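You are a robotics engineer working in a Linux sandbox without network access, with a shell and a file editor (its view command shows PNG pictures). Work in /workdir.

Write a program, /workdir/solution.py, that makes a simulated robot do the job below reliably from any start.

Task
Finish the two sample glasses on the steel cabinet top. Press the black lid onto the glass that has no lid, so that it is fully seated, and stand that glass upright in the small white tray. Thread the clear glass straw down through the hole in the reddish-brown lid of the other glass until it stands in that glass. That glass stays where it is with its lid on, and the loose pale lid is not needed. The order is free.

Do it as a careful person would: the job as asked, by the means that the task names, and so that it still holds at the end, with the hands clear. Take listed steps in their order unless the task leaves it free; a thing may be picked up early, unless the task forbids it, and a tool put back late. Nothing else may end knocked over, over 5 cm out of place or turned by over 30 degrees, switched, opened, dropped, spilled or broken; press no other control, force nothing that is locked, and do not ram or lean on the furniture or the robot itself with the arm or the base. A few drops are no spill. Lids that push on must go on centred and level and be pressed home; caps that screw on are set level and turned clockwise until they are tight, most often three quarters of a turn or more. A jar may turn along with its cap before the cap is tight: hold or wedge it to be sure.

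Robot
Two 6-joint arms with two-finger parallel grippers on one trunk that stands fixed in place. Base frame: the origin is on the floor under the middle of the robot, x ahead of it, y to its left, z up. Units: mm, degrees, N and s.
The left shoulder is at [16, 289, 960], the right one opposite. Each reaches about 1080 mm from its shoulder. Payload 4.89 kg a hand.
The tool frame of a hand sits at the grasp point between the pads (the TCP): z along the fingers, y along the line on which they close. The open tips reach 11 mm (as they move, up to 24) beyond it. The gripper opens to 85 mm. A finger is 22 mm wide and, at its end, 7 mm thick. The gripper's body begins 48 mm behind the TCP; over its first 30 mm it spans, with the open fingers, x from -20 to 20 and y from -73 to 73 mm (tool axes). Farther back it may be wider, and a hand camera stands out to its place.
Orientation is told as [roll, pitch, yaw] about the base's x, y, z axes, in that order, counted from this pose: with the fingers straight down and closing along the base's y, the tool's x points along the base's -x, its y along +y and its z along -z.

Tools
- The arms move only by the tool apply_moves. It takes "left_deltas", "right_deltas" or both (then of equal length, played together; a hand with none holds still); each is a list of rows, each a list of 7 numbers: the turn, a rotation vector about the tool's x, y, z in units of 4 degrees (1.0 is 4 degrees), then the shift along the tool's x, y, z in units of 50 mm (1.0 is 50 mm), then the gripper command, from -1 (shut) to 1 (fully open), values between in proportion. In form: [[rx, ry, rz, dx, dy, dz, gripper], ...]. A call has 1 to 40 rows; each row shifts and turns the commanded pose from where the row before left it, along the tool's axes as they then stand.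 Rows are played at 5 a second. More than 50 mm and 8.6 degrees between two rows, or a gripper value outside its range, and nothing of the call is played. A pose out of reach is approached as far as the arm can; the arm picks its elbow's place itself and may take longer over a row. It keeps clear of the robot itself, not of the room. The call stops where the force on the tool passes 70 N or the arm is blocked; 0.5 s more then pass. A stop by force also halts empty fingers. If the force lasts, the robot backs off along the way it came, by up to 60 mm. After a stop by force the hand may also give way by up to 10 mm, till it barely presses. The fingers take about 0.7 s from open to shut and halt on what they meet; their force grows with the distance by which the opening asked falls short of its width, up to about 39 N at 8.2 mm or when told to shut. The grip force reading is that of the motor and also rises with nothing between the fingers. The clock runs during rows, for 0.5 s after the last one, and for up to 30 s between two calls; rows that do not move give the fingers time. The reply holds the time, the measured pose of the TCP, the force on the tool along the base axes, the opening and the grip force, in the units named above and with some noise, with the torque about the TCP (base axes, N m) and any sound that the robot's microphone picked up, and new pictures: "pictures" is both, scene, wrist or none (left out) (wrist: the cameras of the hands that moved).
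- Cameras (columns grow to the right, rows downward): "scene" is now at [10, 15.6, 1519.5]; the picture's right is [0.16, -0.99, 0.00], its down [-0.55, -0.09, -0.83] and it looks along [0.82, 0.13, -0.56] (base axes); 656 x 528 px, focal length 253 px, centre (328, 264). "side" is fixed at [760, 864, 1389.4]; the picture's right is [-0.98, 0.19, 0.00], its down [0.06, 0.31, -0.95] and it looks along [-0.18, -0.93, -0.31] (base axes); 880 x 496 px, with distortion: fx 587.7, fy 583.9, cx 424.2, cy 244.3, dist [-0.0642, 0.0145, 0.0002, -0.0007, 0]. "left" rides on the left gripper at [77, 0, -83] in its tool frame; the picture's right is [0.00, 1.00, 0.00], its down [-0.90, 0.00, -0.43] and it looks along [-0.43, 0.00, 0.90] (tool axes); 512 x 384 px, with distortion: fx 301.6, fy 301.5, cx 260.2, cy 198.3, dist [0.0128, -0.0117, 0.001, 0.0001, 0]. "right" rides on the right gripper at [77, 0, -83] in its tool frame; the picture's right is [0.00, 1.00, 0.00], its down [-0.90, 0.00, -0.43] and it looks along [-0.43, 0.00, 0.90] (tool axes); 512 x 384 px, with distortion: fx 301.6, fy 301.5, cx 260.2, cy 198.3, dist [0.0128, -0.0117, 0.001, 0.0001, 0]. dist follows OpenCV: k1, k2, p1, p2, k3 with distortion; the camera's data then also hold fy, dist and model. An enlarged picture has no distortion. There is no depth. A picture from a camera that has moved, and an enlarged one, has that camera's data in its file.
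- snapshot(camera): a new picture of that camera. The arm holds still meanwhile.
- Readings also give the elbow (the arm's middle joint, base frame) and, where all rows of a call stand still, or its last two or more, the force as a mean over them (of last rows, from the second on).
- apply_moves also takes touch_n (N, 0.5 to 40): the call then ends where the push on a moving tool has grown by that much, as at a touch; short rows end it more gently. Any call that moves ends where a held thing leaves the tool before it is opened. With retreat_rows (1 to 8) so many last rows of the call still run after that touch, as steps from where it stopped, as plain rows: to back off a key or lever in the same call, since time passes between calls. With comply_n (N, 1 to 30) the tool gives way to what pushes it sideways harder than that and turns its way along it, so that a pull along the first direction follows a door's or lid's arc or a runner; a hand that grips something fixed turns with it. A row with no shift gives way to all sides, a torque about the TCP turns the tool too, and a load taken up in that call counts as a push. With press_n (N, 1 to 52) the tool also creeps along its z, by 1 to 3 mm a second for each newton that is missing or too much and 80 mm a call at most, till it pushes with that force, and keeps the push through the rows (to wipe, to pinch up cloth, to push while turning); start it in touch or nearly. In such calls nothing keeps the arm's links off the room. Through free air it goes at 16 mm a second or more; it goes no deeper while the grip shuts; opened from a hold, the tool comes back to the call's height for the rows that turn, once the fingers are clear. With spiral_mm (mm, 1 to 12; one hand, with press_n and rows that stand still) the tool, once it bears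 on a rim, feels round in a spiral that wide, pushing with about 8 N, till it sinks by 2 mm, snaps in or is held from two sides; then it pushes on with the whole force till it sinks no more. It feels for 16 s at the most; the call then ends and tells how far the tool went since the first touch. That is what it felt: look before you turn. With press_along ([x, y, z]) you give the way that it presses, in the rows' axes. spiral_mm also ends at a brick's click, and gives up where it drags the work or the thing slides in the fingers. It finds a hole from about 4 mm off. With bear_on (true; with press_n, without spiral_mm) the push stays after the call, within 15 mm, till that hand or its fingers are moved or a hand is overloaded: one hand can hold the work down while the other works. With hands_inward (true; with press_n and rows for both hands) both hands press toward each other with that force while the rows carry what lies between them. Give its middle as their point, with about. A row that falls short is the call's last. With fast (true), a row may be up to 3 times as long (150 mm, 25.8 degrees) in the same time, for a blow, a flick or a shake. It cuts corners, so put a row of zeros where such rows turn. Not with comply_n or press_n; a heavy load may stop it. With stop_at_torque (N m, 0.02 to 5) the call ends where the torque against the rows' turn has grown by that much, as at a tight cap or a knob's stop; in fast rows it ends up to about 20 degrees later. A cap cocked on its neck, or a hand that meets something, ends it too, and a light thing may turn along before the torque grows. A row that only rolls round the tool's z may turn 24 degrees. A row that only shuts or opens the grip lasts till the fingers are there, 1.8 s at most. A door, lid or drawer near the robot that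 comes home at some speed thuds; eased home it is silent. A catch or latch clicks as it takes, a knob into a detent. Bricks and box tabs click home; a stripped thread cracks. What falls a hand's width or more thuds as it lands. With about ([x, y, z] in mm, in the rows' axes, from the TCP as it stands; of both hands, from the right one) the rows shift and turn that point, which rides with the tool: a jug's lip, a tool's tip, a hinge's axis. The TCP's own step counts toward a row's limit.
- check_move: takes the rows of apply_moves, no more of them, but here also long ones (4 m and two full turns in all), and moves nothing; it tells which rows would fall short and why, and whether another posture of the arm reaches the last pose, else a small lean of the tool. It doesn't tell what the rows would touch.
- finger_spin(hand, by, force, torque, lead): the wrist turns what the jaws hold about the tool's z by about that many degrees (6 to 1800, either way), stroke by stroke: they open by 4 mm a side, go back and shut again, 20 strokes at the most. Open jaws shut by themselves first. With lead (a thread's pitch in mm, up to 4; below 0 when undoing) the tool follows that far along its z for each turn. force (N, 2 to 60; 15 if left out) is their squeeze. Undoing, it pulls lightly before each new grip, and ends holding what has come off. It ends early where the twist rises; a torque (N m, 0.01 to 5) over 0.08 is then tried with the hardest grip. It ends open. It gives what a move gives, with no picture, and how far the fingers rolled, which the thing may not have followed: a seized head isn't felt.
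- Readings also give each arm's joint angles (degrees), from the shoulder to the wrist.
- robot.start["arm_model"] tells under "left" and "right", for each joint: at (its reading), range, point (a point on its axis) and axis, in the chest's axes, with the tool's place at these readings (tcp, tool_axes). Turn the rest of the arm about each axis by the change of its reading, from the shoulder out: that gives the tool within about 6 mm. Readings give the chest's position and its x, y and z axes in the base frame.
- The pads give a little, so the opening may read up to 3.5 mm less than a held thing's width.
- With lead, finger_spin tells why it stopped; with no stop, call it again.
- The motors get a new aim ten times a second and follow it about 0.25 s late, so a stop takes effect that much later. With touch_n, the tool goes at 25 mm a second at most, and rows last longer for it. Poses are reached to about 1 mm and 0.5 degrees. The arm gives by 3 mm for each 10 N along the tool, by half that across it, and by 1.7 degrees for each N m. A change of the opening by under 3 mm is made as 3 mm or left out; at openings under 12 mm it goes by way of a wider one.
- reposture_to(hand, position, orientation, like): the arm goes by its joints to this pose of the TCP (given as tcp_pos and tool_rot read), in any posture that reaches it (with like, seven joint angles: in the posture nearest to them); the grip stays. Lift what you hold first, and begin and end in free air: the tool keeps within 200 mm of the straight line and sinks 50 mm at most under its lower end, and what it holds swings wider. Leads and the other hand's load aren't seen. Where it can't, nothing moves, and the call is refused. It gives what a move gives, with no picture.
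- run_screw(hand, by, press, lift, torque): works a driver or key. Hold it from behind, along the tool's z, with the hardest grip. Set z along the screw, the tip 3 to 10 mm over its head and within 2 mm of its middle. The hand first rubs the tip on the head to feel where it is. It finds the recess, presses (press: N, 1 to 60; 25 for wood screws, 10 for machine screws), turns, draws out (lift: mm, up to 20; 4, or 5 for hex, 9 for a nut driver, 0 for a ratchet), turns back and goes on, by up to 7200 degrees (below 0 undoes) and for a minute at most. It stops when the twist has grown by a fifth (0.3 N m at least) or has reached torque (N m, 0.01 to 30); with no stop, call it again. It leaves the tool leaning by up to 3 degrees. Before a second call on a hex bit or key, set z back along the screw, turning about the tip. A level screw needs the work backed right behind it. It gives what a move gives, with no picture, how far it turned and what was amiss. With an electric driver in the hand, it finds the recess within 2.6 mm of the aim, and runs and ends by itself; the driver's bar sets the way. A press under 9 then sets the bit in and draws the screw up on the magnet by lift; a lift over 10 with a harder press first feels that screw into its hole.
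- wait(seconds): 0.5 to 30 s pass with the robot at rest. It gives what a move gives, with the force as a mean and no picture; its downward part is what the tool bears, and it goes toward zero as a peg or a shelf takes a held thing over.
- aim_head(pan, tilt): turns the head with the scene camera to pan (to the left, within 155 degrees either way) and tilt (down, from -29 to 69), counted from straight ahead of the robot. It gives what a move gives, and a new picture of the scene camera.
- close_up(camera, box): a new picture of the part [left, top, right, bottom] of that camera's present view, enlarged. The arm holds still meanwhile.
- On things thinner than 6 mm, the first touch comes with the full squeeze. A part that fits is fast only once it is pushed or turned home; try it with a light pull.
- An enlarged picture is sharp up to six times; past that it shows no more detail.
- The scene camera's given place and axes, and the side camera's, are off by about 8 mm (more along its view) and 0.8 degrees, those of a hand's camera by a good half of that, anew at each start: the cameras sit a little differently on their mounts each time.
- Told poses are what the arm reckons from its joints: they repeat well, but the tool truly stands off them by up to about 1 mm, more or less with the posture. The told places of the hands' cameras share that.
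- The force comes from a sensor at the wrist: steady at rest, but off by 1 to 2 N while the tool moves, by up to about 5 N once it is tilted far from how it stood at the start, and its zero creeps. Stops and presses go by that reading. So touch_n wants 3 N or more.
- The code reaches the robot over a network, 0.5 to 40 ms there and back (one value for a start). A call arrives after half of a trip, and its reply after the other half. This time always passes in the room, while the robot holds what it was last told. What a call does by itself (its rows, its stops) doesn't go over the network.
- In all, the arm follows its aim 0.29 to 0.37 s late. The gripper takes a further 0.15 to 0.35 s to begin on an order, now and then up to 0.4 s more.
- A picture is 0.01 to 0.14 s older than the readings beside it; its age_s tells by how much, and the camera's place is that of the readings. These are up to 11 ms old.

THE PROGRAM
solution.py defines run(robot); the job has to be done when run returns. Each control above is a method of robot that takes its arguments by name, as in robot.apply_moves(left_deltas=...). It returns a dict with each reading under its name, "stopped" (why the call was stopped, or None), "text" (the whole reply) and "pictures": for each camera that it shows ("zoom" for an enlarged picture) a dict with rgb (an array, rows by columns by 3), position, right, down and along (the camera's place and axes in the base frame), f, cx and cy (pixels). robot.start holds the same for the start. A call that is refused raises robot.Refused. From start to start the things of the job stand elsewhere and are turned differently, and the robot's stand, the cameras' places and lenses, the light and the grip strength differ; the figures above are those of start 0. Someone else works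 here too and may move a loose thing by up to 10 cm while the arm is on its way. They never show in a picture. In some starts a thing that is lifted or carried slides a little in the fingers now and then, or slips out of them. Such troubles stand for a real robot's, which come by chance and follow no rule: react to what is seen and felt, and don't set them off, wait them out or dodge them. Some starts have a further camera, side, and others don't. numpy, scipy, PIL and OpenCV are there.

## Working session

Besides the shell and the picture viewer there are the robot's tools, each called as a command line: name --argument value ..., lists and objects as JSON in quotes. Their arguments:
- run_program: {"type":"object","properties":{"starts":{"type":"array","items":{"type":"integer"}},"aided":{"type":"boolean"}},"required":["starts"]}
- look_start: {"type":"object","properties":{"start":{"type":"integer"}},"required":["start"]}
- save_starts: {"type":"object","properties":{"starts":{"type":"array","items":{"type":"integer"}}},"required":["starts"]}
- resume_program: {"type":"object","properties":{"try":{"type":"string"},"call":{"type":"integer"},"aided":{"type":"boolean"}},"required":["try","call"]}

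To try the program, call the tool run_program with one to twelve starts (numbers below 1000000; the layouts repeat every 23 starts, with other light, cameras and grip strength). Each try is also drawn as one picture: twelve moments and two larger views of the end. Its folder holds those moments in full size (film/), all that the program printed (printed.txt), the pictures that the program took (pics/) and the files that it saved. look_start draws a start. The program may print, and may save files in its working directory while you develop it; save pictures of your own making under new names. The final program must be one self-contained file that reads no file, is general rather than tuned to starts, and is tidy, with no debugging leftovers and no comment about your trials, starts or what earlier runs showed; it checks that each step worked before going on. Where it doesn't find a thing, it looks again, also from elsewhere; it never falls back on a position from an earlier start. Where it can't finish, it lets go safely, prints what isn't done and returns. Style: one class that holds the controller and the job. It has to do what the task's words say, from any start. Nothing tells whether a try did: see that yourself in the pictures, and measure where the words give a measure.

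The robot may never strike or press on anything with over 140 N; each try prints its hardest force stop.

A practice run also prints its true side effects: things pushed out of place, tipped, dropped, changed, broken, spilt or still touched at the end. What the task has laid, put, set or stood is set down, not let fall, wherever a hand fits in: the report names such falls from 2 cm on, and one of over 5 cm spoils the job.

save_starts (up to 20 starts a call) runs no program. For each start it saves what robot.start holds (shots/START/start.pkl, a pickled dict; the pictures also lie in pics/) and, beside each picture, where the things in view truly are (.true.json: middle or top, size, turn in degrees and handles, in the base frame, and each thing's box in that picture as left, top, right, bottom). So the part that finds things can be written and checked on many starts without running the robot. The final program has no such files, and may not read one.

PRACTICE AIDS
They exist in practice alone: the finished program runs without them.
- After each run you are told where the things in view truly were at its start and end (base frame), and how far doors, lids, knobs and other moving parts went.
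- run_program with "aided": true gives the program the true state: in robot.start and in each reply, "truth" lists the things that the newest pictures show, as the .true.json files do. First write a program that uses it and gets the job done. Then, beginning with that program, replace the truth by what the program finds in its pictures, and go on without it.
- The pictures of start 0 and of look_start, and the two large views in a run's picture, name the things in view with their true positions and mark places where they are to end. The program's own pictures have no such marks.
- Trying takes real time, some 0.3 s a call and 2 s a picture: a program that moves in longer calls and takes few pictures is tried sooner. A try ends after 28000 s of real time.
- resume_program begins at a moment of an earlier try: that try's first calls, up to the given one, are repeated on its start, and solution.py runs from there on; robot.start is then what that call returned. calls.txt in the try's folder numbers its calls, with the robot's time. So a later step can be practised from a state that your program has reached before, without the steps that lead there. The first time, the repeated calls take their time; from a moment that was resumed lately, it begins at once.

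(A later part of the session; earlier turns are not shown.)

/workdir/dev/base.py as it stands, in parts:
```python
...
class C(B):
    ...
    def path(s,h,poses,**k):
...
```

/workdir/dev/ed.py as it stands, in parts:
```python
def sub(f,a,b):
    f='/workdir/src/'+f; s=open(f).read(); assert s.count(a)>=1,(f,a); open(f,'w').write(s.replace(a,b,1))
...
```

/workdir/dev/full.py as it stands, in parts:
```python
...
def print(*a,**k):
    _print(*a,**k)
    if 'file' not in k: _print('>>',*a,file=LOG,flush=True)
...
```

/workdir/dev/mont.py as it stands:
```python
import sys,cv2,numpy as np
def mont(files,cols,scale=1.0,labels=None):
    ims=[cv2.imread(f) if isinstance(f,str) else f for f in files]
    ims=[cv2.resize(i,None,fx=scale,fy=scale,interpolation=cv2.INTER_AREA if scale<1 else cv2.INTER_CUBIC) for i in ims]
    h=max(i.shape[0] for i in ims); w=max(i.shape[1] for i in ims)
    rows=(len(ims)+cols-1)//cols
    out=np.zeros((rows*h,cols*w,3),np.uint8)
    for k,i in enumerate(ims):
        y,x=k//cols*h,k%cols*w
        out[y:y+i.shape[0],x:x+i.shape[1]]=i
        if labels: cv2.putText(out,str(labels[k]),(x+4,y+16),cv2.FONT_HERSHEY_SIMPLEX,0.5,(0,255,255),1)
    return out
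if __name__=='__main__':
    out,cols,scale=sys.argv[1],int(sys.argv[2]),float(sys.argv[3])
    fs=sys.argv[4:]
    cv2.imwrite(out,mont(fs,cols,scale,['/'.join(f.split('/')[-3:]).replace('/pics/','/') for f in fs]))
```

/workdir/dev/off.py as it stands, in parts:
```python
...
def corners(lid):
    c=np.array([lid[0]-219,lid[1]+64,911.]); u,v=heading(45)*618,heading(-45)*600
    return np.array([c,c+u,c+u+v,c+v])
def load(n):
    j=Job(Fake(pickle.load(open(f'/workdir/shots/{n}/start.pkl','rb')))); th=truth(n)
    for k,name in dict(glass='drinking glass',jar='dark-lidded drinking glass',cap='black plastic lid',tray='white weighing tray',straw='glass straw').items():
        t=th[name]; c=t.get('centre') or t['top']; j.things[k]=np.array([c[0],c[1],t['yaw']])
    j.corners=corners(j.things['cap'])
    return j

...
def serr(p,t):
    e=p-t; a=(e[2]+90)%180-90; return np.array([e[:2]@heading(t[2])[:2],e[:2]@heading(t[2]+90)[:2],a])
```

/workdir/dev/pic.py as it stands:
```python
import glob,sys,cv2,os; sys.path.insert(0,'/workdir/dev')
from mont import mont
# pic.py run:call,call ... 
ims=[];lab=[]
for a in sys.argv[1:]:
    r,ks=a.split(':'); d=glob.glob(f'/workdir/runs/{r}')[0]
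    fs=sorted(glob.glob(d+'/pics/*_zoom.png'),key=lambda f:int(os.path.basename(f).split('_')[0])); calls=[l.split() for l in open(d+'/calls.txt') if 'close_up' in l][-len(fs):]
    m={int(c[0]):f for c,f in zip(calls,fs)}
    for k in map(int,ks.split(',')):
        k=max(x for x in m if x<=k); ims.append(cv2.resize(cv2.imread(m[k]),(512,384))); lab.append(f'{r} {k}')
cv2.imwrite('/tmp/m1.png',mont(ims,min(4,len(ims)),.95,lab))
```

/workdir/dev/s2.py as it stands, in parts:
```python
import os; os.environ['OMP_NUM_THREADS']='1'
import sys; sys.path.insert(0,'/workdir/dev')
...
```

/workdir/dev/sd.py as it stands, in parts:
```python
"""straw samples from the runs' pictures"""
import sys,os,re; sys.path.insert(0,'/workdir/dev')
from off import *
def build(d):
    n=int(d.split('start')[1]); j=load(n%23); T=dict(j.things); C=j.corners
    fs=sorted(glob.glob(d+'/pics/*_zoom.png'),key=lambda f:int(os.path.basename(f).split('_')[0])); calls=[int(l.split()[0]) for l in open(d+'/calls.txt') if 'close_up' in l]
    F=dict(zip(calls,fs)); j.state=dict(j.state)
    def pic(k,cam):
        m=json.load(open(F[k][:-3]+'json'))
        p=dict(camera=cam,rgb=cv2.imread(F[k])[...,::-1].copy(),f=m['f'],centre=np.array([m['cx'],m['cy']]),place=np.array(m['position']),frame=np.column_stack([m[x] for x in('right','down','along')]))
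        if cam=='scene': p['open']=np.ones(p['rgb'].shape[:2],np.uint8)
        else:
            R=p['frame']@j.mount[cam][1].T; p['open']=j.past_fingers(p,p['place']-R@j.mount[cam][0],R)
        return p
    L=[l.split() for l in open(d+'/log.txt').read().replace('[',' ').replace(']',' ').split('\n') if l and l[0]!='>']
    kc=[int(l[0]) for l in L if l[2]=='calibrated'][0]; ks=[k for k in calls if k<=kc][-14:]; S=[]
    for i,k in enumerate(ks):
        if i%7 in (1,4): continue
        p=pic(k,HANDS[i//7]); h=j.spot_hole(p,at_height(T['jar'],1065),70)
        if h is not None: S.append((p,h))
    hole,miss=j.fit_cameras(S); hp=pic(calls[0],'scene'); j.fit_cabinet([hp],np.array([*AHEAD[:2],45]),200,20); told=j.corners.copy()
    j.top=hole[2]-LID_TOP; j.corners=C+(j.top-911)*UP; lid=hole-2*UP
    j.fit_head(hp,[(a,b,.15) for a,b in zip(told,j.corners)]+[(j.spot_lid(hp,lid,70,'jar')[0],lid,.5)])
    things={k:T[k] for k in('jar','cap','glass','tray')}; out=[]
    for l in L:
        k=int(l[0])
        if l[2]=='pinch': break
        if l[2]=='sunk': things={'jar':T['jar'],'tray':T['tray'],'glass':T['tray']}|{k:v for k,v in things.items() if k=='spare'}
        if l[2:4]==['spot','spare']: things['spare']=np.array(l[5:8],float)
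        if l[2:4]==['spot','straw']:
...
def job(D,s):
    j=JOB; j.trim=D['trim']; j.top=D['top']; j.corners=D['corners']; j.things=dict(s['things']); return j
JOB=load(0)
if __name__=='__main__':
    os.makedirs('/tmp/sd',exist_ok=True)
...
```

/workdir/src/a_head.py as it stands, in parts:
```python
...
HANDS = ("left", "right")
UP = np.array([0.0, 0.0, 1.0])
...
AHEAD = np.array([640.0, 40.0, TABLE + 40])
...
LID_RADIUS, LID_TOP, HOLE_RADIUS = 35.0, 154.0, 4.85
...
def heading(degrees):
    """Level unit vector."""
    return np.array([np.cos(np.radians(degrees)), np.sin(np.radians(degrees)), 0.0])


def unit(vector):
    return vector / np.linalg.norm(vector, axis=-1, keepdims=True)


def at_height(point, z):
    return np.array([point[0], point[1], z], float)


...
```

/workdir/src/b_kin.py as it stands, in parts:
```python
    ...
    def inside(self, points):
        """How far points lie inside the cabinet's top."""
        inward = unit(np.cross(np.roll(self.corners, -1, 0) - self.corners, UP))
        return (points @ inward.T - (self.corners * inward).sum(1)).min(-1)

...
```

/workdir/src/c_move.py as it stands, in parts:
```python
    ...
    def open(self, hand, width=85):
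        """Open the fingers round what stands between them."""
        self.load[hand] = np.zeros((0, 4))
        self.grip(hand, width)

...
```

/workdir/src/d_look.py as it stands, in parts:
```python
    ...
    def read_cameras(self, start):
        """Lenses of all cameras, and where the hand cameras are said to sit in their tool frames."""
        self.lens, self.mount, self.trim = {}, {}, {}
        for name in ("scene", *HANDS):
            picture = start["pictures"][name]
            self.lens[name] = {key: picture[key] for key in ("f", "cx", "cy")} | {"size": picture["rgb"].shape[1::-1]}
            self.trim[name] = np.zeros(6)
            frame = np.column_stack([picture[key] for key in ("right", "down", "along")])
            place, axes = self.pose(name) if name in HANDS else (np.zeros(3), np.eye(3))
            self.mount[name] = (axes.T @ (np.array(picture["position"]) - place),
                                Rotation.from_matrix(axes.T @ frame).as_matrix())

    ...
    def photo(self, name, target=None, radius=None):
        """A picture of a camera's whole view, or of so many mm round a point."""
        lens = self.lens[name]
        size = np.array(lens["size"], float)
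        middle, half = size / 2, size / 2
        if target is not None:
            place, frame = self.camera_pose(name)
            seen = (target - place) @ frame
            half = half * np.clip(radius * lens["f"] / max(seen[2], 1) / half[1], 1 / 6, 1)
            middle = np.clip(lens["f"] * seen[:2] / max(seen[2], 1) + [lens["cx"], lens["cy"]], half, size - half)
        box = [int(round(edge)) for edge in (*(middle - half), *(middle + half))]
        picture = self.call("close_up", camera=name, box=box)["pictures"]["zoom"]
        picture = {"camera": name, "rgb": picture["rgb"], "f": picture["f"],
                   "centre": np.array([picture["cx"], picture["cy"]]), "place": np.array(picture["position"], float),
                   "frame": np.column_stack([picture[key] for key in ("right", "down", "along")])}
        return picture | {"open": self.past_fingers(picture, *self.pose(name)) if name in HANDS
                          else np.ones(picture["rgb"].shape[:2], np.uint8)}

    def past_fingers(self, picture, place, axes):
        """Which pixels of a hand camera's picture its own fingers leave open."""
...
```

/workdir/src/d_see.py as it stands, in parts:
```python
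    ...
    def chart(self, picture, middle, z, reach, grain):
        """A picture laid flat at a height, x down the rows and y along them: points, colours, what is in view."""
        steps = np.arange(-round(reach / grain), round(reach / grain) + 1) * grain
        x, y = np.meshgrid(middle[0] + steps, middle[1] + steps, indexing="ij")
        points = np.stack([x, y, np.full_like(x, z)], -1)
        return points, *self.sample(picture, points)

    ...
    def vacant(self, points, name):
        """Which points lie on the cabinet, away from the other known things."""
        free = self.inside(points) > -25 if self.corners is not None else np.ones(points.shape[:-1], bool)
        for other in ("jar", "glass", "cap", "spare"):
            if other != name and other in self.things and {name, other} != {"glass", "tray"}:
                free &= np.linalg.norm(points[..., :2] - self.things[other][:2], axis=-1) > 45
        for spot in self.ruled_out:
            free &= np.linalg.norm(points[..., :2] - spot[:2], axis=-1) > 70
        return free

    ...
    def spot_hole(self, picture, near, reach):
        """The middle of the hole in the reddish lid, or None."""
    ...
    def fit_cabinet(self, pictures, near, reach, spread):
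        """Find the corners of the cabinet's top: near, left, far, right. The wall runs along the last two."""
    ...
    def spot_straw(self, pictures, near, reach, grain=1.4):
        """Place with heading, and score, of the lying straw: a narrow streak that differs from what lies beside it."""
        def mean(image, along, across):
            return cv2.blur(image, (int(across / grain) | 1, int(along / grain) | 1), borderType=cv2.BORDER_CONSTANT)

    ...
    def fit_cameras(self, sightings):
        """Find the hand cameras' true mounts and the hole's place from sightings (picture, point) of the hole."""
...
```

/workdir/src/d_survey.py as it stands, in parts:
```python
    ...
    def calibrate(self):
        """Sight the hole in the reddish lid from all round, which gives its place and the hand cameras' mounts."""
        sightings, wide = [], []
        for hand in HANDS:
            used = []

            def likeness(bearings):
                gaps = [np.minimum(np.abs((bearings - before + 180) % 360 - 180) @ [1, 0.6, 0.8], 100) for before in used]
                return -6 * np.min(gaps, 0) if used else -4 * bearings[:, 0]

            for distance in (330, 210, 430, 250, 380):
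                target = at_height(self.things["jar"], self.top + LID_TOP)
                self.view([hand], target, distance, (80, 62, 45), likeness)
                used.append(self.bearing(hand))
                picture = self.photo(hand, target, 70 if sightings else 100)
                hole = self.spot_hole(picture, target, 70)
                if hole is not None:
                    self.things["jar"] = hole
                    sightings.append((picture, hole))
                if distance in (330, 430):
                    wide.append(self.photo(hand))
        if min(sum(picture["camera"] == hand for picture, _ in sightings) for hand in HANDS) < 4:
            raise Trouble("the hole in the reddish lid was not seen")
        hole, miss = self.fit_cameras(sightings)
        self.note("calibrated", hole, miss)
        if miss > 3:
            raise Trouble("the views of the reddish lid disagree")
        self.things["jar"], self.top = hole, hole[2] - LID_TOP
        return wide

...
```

View /tmp/m1.png

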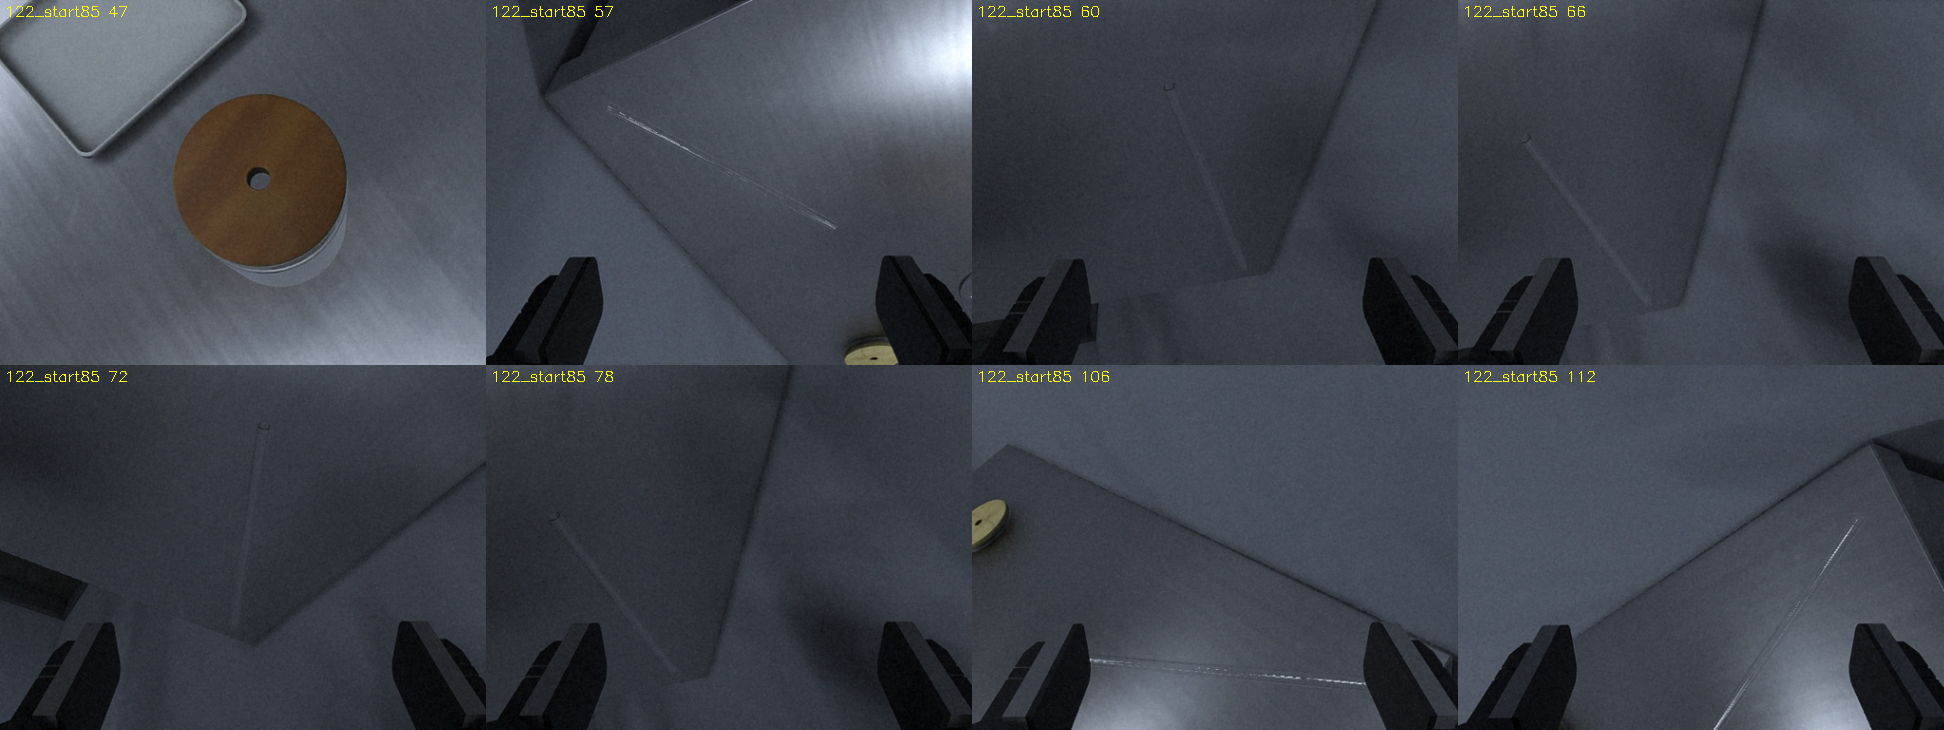

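```bash
cd /workdir && cat dev/off.py | head -60; cat dev/full.py; cat > dev/cab.py <<'EOF'
"""refit the cabinet from a run's pictures and compare with the truth"""
import os; os.environ['OMP_NUM_THREADS']='1'
import sys,re; sys.path.insert(0,'/workdir/dev')
from off import *
cv2.setNumThreads(1)
def build(d):
    n=int(d.split('start')[1]); j=load(n%23); T=dict(j.things); C=j.corners.copy()
    fs=sorted(glob.glob(d+'/pics/*_zoom.png'),key=lambda f:int(os.path.basename(f).split('_')[0])); calls=[int(l.split()[0]) for l in open(d+'/calls.txt') if 'close_up' in l]
    F=dict(zip(calls,fs)); j.state=dict(j.state)
    def pic(k,cam):
        m=json.load(open(F[k][:-3]+'json'))
        p=dict(camera=cam,rgb=cv2.imread(F[k])[...,::-1].copy(),f=m['f'],centre=np.array([m['cx'],m['cy']]),place=np.array(m['position']),frame=np.column_stack([m[x] for x in('right','down','along')]))
        if cam=='scene': p['open']=np.ones(p['rgb'].shape[:2],np.uint8)
        else:
            R=p['frame']@j.mount[cam][1].T; p['open']=j.past_fingers(p,p['place']-R@j.mount[cam][0],R)
        return p
    L=[l.split() for l in open(d+'/log.txt').read().replace('[',' ').replace(']',' ').split('\n') if l and l[0]!='>']
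    kc=[int(l[0]) for l in L if l[2]=='calibrated'][0]; ks=[k for k in calls if k<=kc][-14:]; S=[]
    for i,k in enumerate(ks):
        if i%7 in (1,4): continue
        p=pic(k,HANDS[i//7]); h=j.spot_hole(p,at_height(T['jar'],1065),70)
        if h is not None: S.append((p,h))
    hp=pic(calls[0],'scene'); outline,sc=j.fit_cabinet([hp],np.array([*AHEAD[:2],45]),200,20); told=j.corners.copy()
    hole,miss=j.fit_cameras(S); j.top=hole[2]-LID_TOP
    wide=[pic(ks[i],HANDS[i//7]) for i in (1,4,8,11)]
    return j,C,outline,wide,hp,told,T
def report(j,C):
    mids=(C+np.roll(C,-1,0))/2
    inward=unit(np.cross(np.roll(j.corners,-1,0)-j.corners,UP))
    return np.array([[(C[(i+k)%4]-j.corners[i])@inward[i] for k in (0,1)] for i in range(4)]).round(0).astype(int).tolist()
if __name__=='__main__':
    for d in sorted(sum([glob.glob(f'/workdir/runs/{r}*') for r in sys.argv[1:]],[])):
        j,C,outline,wide,hp,told,T=build(d); a=report(j,C)
        p,s=j.fit_cabinet(wide,outline,50,4)
        print(d.split('/')[-1],'head',a,'wide',report(j,C),'%.2f'%s,p.round(1),'top %.1f'%j.top,flush=True)
EOF
python dev/cab.py 122_; nproc
```

```text
"""offline harness: Job with true things"""
import pickle,json,glob,sys,numpy as np
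np.set_printoptions(precision=1,suppress=True,linewidth=170)
def source(): return ''.join(open(f).read() for f in sorted(glob.glob('/workdir/src/[a-y]_*.py')))
G={}; exec(compile(source(),'sol','exec'),G); globals().update({k:v for k,v in G.items() if not k.startswith('__')})
class Fake:
    class Refused(Exception): pass
    def __init__(s,st): s.start=st
if not hasattr(Job,'pose'):
    Job.pose=lambda s,h:(np.array(s.state[h+'_tcp_pos']),Rotation.from_euler('xyz',s.state[h+'_tool_rot'],degrees=True).as_matrix()@DOWN)
def truth(n):
    th={}
    for s in (n,n%23,n%23+23):
        for f in glob.glob(f'/workdir/shots/{s}/pics/*.true.json'):
            for t in json.load(open(f))['things']: th.setdefault(t['name'],t)
    return th
def corners(lid):
    c=np.array([lid[0]-219,lid[1]+64,911.]); u,v=heading(45)*618,heading(-45)*600
    return np.array([c,c+u,c+u+v,c+v])
def load(n):
    j=Job(Fake(pickle.load(open(f'/workdir/shots/{n}/start.pkl','rb')))); th=truth(n)
    for k,name in dict(glass='drinking glass',jar='dark-lidded drinking glass',cap='black plastic lid',tray='white weighing tray',straw='glass straw').items():
        t=th[name]; c=t.get('centre') or t['top']; j.things[k]=np.array([c[0],c[1],t['yaw']])
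    j.corners=corners(j.things['cap'])
    return j

def prep(j,d):
    for p in d['pics']:
        if 'open' in p: continue
        if p['camera'] in HANDS:
            pose=p['pose'][p['camera']] if isinstance(p['pose'],dict) else p['pose']
            p['open']=j.past_fingers(p,*pose)
        else: p['open']=np.ones(p['rgb'].shape[:2],np.uint8)
def serr(p,t):
    e=p-t; a=(e[2]+90)%180-90; return np.array([e[:2]@heading(t[2])[:2],e[:2]@heading(t[2]+90)[:2],a])
LOG=open('log.txt','w')
def _note(s,*a):
    print('%3d %.0fs'%(s.ncall,s.state['clock']),*[round(float(x),2) if isinstance(x,(float,np.floating)) else x for x in a],file=LOG,flush=True)
Job.note=_note; Job.ncall=0
_call=Job.call
def _c(s,name,**k):
    s.ncall+=1; r=_call(s,name,**k)
    for l in r['text'].split('\n'):
        if 'heard' in l or 'leant' in l or ('stopped' in l and 'as much as was asked' not in l): s.note('!!',l[:150])
    return r
Job.call=_c
_print=print
def print(*a,**k):
    _print(*a,**k)
    if 'file' not in k: _print('>>',*a,file=LOG,flush=True)
def run(robot):
    Job(robot).work()
122_start78 head [[-7, -7], [-19, -19], [7, 7], [19, 19]] wide [[7, 2], [7, 2], [-2, -7], [-2, -7]] 0.46 [671.6  41.9  44.5] top 911.9
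122_start84 head [[12, 17], [4, 9], [-17, -12], [-9, -4]] wide [[-4, -4], [-1, -1], [4, 4], [1, 1]] 0.25 [673.5  31.9  45. ] top 913.5
122_start85 head [[9, 9], [-7, -7], [-9, -9], [7, 7]] wide [[-12, -1], [-6, 5], [2, 12], [-5, 6]] 0.41 [676.2 100.2  46. ] top 910.3
122_start86 head [[0, 0], [4, 4], [0, 0], [-4, -4]] wide [[1, -4], [5, 0], [4, -1], [0, -5]] 0.28 [709.5   0.4  44.5] top 910.6
122_start87 head [[7, 7], [0, 0], [-7, -7], [0, 0]] wide [[-1, -1], [-1, -1], [1, 1], [1, 1]] 0.36 [671.4  33.8  45. ] top 912.0
122_start88 head [[14, 30], [-14, 1], [-30, -14], [-1, 15]] wide [[-2, -2], [0, 0], [2, 2], [0, 0]] 0.40 [673.   34.6  45. ] top 911.4
122_start89 head [[-3, 13], [27, 43], [-13, 3], [-43, -27]] wide [[7, -3], [7, -3], [4, -7], [4, -7]] 0.27 [635.5  73.   44. ] top 912.9
122_start90 head [[10, 0], [-13, -24], [1, -10], [24, 13]] wide [[-2, -2], [0, 0], [2, 2], [0, 0]] 0.30 [707.6  -2.1  45. ] top 911.3
122_start91 head [[3, 9], [2, 7], [-9, -3], [-7, -2]] wide [[-1, -1], [1, 1], [1, 1], [-1, -1]] 0.28 [636.8  70.5  45. ] top 913.9
122_start92 head [[12, 12], [-4, -4], [-12, -12], [4, 4]] wide [[0, 0], [2, 2], [0, 0], [-2, -2]] 0.42 [672.4 106.8  45. ] top 911.7
122_start93 head [[6, 11], [-1, 4], [-11, -6], [-4, 1]] wide [[3, -3], [6, 1], [3, -3], [-1, -6]] 0.24 [709.1  73.   44.5] top 914.2
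122_start94 head [[-4, -10], [7, 2], [10, 4], [-2, -7]] wide [[1, -5], [6, 1], [5, -1], [0, -6]] 0.51 [745.1  36.2  44.5] top 910.9
2
```

```bash
cd /workdir && cat > dev/cab2.py <<'EOF'
import sys; sys.path.insert(0,'/workdir/dev')
from cab import *
from mont import mont
ims=[]
for d in sys.argv[1:]:
    j,C,outline,wide,hp,told,T=build('/workdir/runs/'+d); p,s=j.fit_cabinet(wide,outline,50,4)
    for w in wide:
        pts,rgb,shown=j.chart(w,p,j.top,470,2.0)
        im=np.clip(rgb*shown[...,None]*(110/np.median(rgb[shown])),0,255).astype(np.uint8)[...,::-1].copy()
        for cs,col in((C,(0,255,0)),(j.corners,(0,0,255))):
            for i in range(4):
                for s in np.linspace(0,1,9):
                    q=(cs[i]*(1-s)+cs[(i+1)%4]*s-pts[0,0])/2; cv2.circle(im,(int(round(q[1])),int(round(q[0]))),1,col,-1)
        ims.append(im[::-1,::-1].copy())
cv2.imwrite('/tmp/m1.png',mont(ims,4,1.0,['']*len(ims)))
for n in range(23):
    j=load(n); s=j.things['straw']; print(n,[int(j.inside(at_height(s,911)+k*heading(s[2]))) for k in(-100,0,100)],int(s[2]),end='; ')
EOF
python dev/cab2.py 122_start85 122_start89
```

```text
0 [72, 125, 178] 103; 1 [124, 75, 27] 164; 2 [-8, 86, 125] 62; 3 [95, 62, 30] 154; 4 [224, 132, 39] -113; 5 [16, 101, 65] 167; 6 [129, 98, 0] -127; 7 [174, 113, 14] -131; 8 [64, 107, 33] -3; 9 [82, 91, 20] -40; 10 [232, 133, 34] -126; 11 [138, 155, 102] -145; 12 [21, 37, 53] 126; 13 [194, 150, 107] -109; 14 [251, 226, 141] 149; 15 [181, 185, 170] -43; 16 [21, 85, 132] 73; 17 [35, 24, 14] -51; 18 [43, 70, 98] -29; 19 [136, 105, 5] -140; 20 [55, 32, 10] 148; 21 [99, 53, 6] 163; 22 [129, 204, 190] 143; 
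```

View /tmp/m1.png

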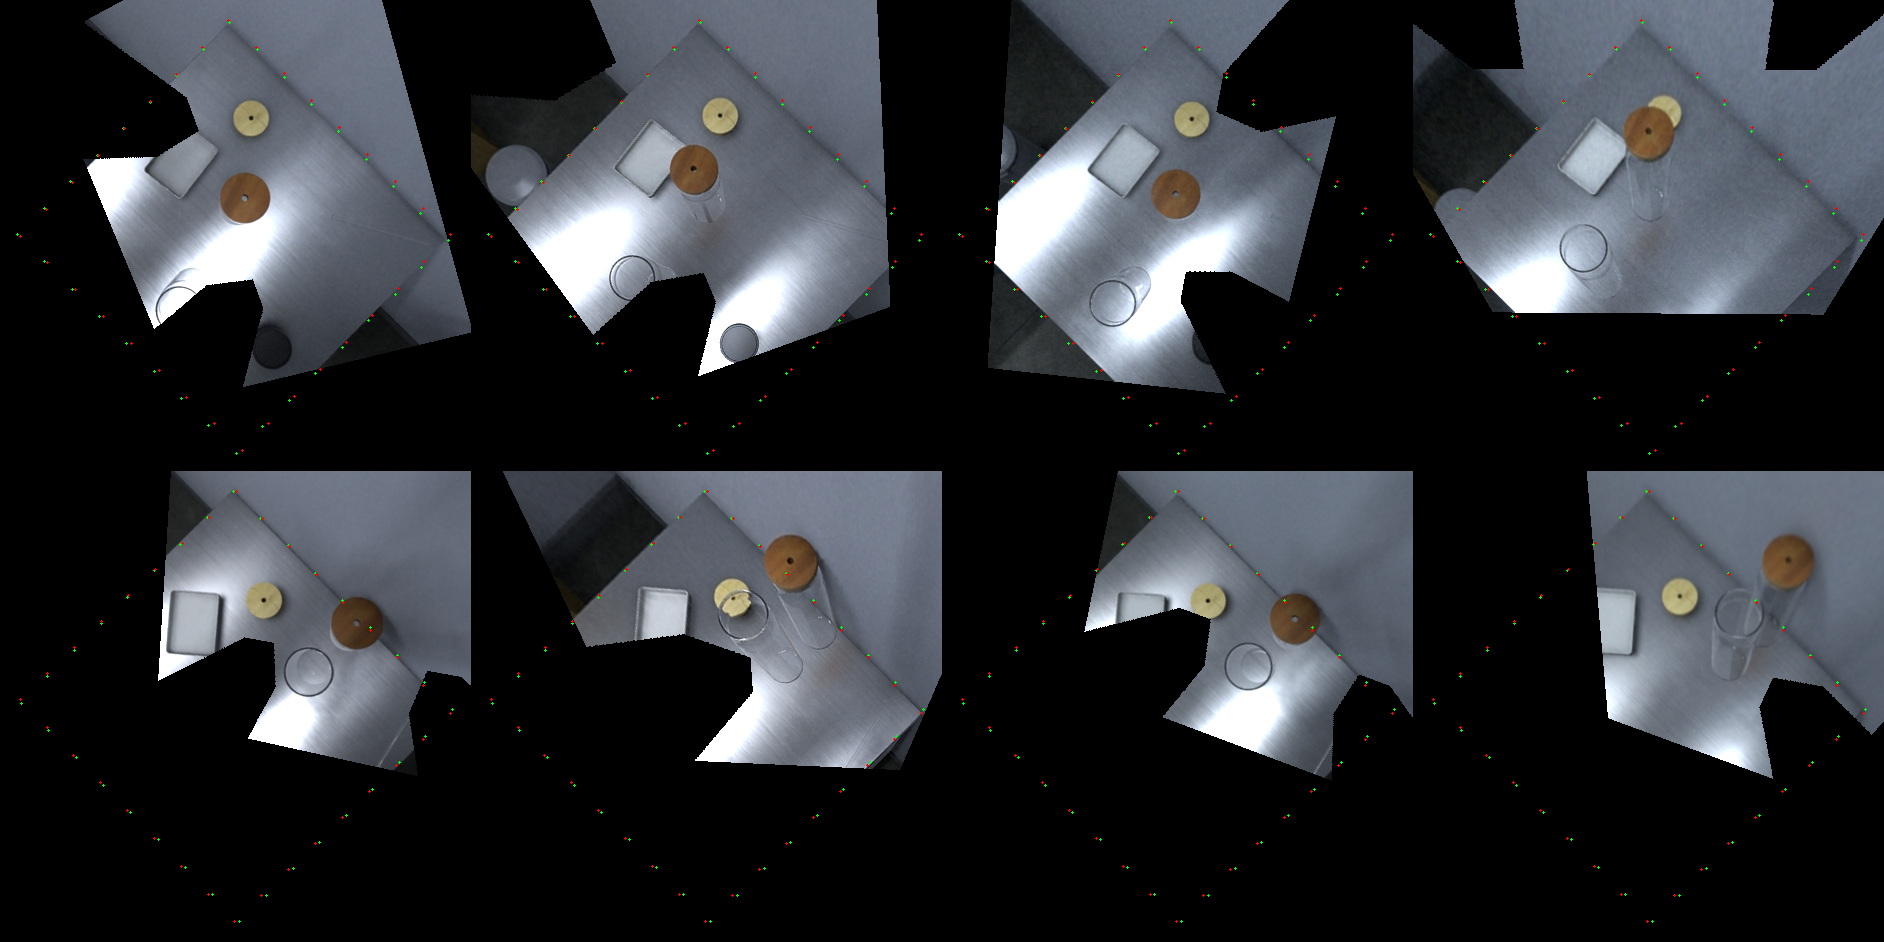

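```bash
cd /workdir && (python dev/cab.py 118_ 119_ > /tmp/cab1.txt 2>&1 &) ; python dev/cab.py 121_ > /tmp/cab2.txt 2>&1; sleep 45; cat /tmp/cab1.txt /tmp/cab2.txt | sed 's/head.*wide//'; ls /tmp/sd | wc -l; cat dev/ed.py
```

```text
118_start0  [[1, 1], [3, 3], [-1, -1], [-3, -3]] 0.32 [673.  107.8  45. ] top 908.9
118_start47  [[-2, -2], [0, 0], [2, 2], [0, 0]] 0.29 [707.7  69.   45. ] top 912.1
118_start53  [[-1, -1], [-1, -1], [1, 1], [1, 1]] 0.27 [671.6  33.9  45. ] top 912.4
118_start56  [[3, -2], [2, -3], [2, -3], [3, -2]] 0.28 [634.9  70.7  44.5] top 912.6
118_start58  [[1, -4], [5, 0], [4, -1], [0, -5]] 0.27 [709.4  71.1  44.5] top 911.4
118_start59  [[2, 2], [0, 0], [-2, -2], [0, 0]] 0.38 [670.2  36.3  45. ] top 910.8
119_start60  [[-3, -3], [5, 5], [3, 3], [-5, -5]] 0.25 [641.3  72.   45. ] top 909.5
119_start61  [[0, 0], [2, 2], [0, 0], [-2, -2]] 0.31 [673.5  37.   45. ] top 911.9
119_start62  [[-1, -1], [1, 1], [1, 1], [-1, -1]] 0.49 [672.5 105.2  45. ] top 913.1
119_start63  [[-3, -3], [1, 1], [3, 3], [-1, -1]] 0.31 [709.3  -2.4  45. ] top 910.8
119_start64  [[-2, 3], [-2, 3], [-3, 2], [-3, 2]] 0.33 [671.3  36.2  45.5] top 912.4
119_start65  [[-3, -3], [0, 0], [3, 3], [0, 0]] 0.37 [673.4  33.2  45. ] top 910.8
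119_start66  [[2, 2], [-1, -1], [-2, -2], [1, 1]] 0.28 [634.1  71.1  45. ] top 913.0
119_start67  [[-1, -1], [0, 0], [1, 1], [0, 0]] 0.31 [707.6  -1.   45. ] top 911.7
119_start68  [[-4, 1], [-5, 0], [-1, 4], [0, 5]] 0.35 [635.1  67.4  45.5] top 911.2
119_start69  [[0, 0], [3, 3], [0, 0], [-3, -3]] 0.28 [673.7 107.1  45. ] top 910.7
119_start70  [[-4, -4], [0, 0], [4, 4], [0, 0]] 0.28 [709.8  67.6  45. ] top 909.9
119_start71  [[6, 0], [4, -2], [0, -6], [2, -4]] 0.42 [740.1  38.3  44.5] top 911.4
121_start72  [[0, 0], [-2, -2], [0, 0], [2, 2]] 0.29 [670.4  34.3  45. ] top 910.6
121_start73  [[-2, -2], [1, 1], [2, 2], [-1, -1]] 0.29 [673.8  34.8  45. ] top 911.5
121_start74  [[4, -1], [5, 0], [1, -4], [0, -5]] 0.31 [672.  108.1  44.5] top 911.9
121_start75  [[4, -2], [3, -3], [2, -4], [3, -3]] 0.32 [671.  107.   44.5] top 910.9
121_start76  [[0, 0], [2, 2], [0, 0], [-2, -2]] 0.33 [672.9  36.9  45. ] top 910.5
121_start77  [[8, 3], [2, -3], [-3, -8], [3, -2]] 0.54 [667.4  39.   44.5] top 911.9
121_start78  [[7, 2], [7, 2], [-2, -7], [-2, -7]] 0.46 [671.6  41.9  44.5] top 912.0
121_start79  [[0, 0], [2, 2], [0, 0], [-2, -2]] 0.30 [637.1  71.8  45. ] top 911.4
121_start80  [[-4, 1], [-6, -1], [-1, 4], [1, 6]] 0.23 [670.2  31.4  45.5] top 912.8
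121_start81  [[3, -3], [5, 0], [3, -3], [0, -5]] 0.30 [708.3  71.8  44.5] top 912.5
121_start82  [[1, 1], [3, 3], [-1, -1], [-3, -3]] 0.37 [673.   38.3  45. ] top 909.4
121_start83  [[-2, -2], [0, 0], [2, 2], [0, 0]] 0.28 [637.1  69.1  45. ] top 910.9
42
def sub(f,a,b):
    f='/workdir/src/'+f; s=open(f).read(); assert s.count(a)>=1,(f,a); open(f,'w').write(s.replace(a,b,1))
def cut(f,a,b,new):
    f='/workdir/src/'+f; s=open(f).read(); i=s.index(a); j=s.index(b,i+1) if b else len(s); open(f,'w').write(s[:i]+new+s[j:])
```

```bash
cd /workdir && python - <<'EOF'
import sys; sys.path.insert(0,'dev')
from ed import *
sub('d_see.py','''                for spot in self.ruled_out:
                    on_line''','''                if np.abs(unit(np.diff(self.corners[:3], axis=0)) @ heading(yaw)).min() < 0.07:
                    score *= self.inside(points) > 22  # an edge of the top makes such a streak too
                for spot in self.ruled_out:
                    on_line''')
s=open('dev/sd.py').read()
s=s.replace("j.fit_cabinet([hp],np.array([*AHEAD[:2],45]),200,20); told","outline,_=j.fit_cabinet([hp],np.array([*AHEAD[:2],45]),200,20); told")
s=s.replace("j.corners=C+(j.top-911)*UP;","j.fit_cabinet([pic(ks[i],HANDS[i//7]) for i in (1,4,8,11)],outline,50,4);")
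open('dev/sd.py','w').write(s)
EOF
cat > dev/s3.py <<'EOF'
"""current detector on all saved straw samples"""
import os; os.environ['OMP_NUM_THREADS']='1'
import sys; sys.path.insert(0,'/workdir/dev')
from sd import *
cv2.setNumThreads(1)
for f in sorted(sum([glob.glob(f'/tmp/sd/{r}*.pkl') for r in sys.argv[1:]],[])):
    D=pickle.load(open(f,'rb')); o=[]
    for s in D['samples'][:-4][:16]:
        j=job(D,s); p=s['pics'][-1]
        if s['kind']=='head': near,reach=j.corners.mean(0),420
        else: near,reach=p['place']+p['frame'][:,2]*(j.top-p['place'][2])/p['frame'][2,2],125 if s['kind']=='close' else 230
        r,sc=j.spot_straw(s['pics'],near,reach); e=serr(r,D['straw'])
        o.append('%s%s%.2f'%(s['kind'][0],'+' if abs(e[1])<15 and abs(e[2])<5 and abs(e[0])<60 else '-',sc)+('(%d,%d)'%(e[0],e[1]) if s['kind']=='close' else ''))
    print(f[8:-4],*o,flush=True)
EOF
ls /tmp/sd | cut -c1-3 | sort | uniq -c; python dev/sd.py 122 && python dev/s3.py 122
```

```text
      6 111
      6 115
      6 118
     12 119
     12 121
122_start78 0.4 h+0.92 c+0.92 c+0.88
122_start84 0.7 h-1.18 c-0.12 h-0.67 c+0.19 h+0.82 c+1.78 c+1.80
122_start85 1.1 h+1.41 c-1.44 c+1.43 c-0.96 c+1.38 c-0.96 c+1.30 c-0.98 c-1.95 c-1.75 c+1.29 c-1.04 c+1.20 c-1.04
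122_start86 0.6 h+1.95 c+1.54 c+1.56 c+1.13
122_start87 0.9 h+1.61 c+1.54 c+1.43
122_start88 0.4 h+1.50 c+1.24 c+0.86
122_start89 0.5 h+2.03 c+1.71 c+1.63
122_start90 0.5 h+2.06 c+1.92 c+1.79
122_start91 1.3 h+1.74 c+1.86 c+1.86
122_start92 0.5 h+1.29 c+1.82 c+1.84
122_start93 0.9 h+1.43 c+1.94 c+1.90
122_start94 0.3 h-0.89 c-0.42 h-1.03 c-0.22 h+0.92 c+1.69 c+1.60 c+0.93
122_start78 h+0.92 c+0.91(-1,2) c+0.87(1,-1)
122_start84 h+0.97 c-0.12(-77,301) h-0.69 c-0.17(-61,-1) h+0.83 c+1.79(0,0) c+1.82(0,1)
122_start85 h+1.41 c+1.25(0,-1) c+1.39(-2,-4) c+0.78(0,-2) c+1.32(-2,-4) c+0.67(-4,-1) c+1.28(0,-6) c+0.77(-3,-2) c+1.28(0,-6) c+1.30(4,-5) c+1.29(-3,-3) c+0.85(-2,-2) c+1.22(-2,-4) c+0.78(-3,-2) c+1.17(0,-4) c+0.83(-2,-2)
122_start86 h+1.94 c+1.53(0,0) c+1.55(-1,0) c+1.11(0,0)
122_start87 h+1.61 c+1.54(0,1) c+1.43(0,0)
122_start88 h+1.50 c+1.23(-4,0) c+0.86(-2,0)
122_start89 h+2.03 c+1.71(-2,1) c+1.39(0,0)
122_start90 h+2.06 c+1.94(-2,0) c+1.78(-3,0)
122_start91 h+1.73 c+1.88(1,0) c+1.89(2,0)
122_start92 h+1.28 c+1.82(1,-1) c+1.85(2,-1)
122_start93 h+1.44 c+1.93(0,0) c+1.91(-1,0)
122_start94 h-0.89 c-0.42(107,145) h-1.03 c-0.21(200,325) h-0.98 c+1.69(9,-1) c+1.60(9,-1) c+0.91(6,0)
```

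```bash
cd /workdir && grep -E 'rim|>>|glass|side|stood|clasped|!!' runs/122_start86/log.txt | cut -c1-200 | head -40; echo; grep -E 'pinch|offset|bump|short|>>|!!' runs/122_start89/log.txt | cut -c1-200; for d in runs/122_*; do echo $d $(tail -1 $d/calls.txt | cut -c1-60); done
```

```text
 50 72s spot glass scene [634.73 -12.95 912.6 ] 0.58
 55 84s spot glass left [631.01 -15.37 912.6 ] 0.75
 74 112s spot glass left [631.14 -15.6  912.6 ] 0.74
 78 119s side 2.39 0.43 0.35
 80 124s clasped 68.8
 88 137s stood -0.1 68.8
 92 143s spot glass right [643.86  12.01 912.6 ] 0.46
 96 148s clasped 68.5
 99 150s rim [ 644.01   16.63 1057.6 ] 0.35
102 156s rim [ 644.25   15.09 1057.6 ] 0.09
>> cap_glass: the glass's rim was not seen
111 170s spot glass scene [648.49  14.7  912.6 ] 0.6
133 198s spot glass left [640.22  16.1  912.6 ] 0.74
137 205s side 2.85 0.3 0.35
139 210s clasped 68.5
147 224s stood -0.3 68.5
151 230s spot glass right [643.18  16.82 912.6 ] 0.46
153 233s clasped 68.5
156 235s rim [ 643.62   16.79 1057.6 ] 0.33
159 242s rim [ 643.89   18.26 1057.6 ] 0.33
227 387s !! heard: snap
262 435s spot glass right [ 642.67   18.51 1081.6 ] 0.59
266 442s clasped 74.4
278 459s stood 0.2 74.4
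286 474s stood 4.0 74.4
291 484s spot glass left [ 579.95  173.52 1081.6 ] 0.83
>> Done.

168 309s !! heard: snap
261 480s pinch (180, 5, 180, 0, 20.0) [ 0.26  0.38 -2.05]
263 483s !! stopped in row 4 (left hand): the held thing left the tool; the commanded pose is now the measured one
>> thread_straw: the straw slipped out of the left hand
282 528s pinch (180, 5, 180, 0, 20.0) [-1.27 -0.78 -3.35]
297 549s offset [-4.28  0.34 20.09] 0.04
307 556s offset [2.2  0.75 9.63] 0.09
317 562s offset [ 0.33  0.46 11.  ] 0.04
326 571s bump [-0.03  0.24 -0.46]
333 591s short -0.3
>> Done.
runs/122_start78 303 526.7 s apply_moves
runs/122_start84 312 561.2 s apply_moves
runs/122_start85 520 913.8 s close_up
runs/122_start86 355 579.8 s apply_moves
runs/122_start87 310 515.9 s apply_moves
runs/122_start88 289 503.4 s apply_moves
runs/122_start89 339 601.5 s apply_moves
runs/122_start90 333 537.1 s apply_moves
runs/122_start91 290 520.2 s apply_moves
runs/122_start92 289 519.9 s apply_moves
runs/122_start93 368 654.0 s apply_moves
runs/122_start94 328 546.0 s apply_moves
```

```bash
cd /workdir && python dev/pic.py '122_start86:99,102,156,159'; grep -h ' rim ' runs/11[89]_*/log.txt runs/12*/log.txt | awk '{print $NF}' | sort -n | head -20 | tr '\n' ' '; grep -h ' spot glass right' runs/11[89]_*/log.txt runs/12*/log.txt | awk '{print $NF}' | sort -n | head -20 | tr '\n' ' '
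```

```text
seen 0.09 0.19 0.22 0.23 0.24 0.24 0.24 0.25 0.25 0.26 0.26 0.26 0.26 0.27 0.27 0.27 0.28 0.28 0.29 0.22 0.26 0.27 0.38 0.4 0.41 0.41 0.42 0.43 0.43 0.44 0.44 0.45 0.45 0.45 0.45 0.45 0.45 0.46 0.46 
```

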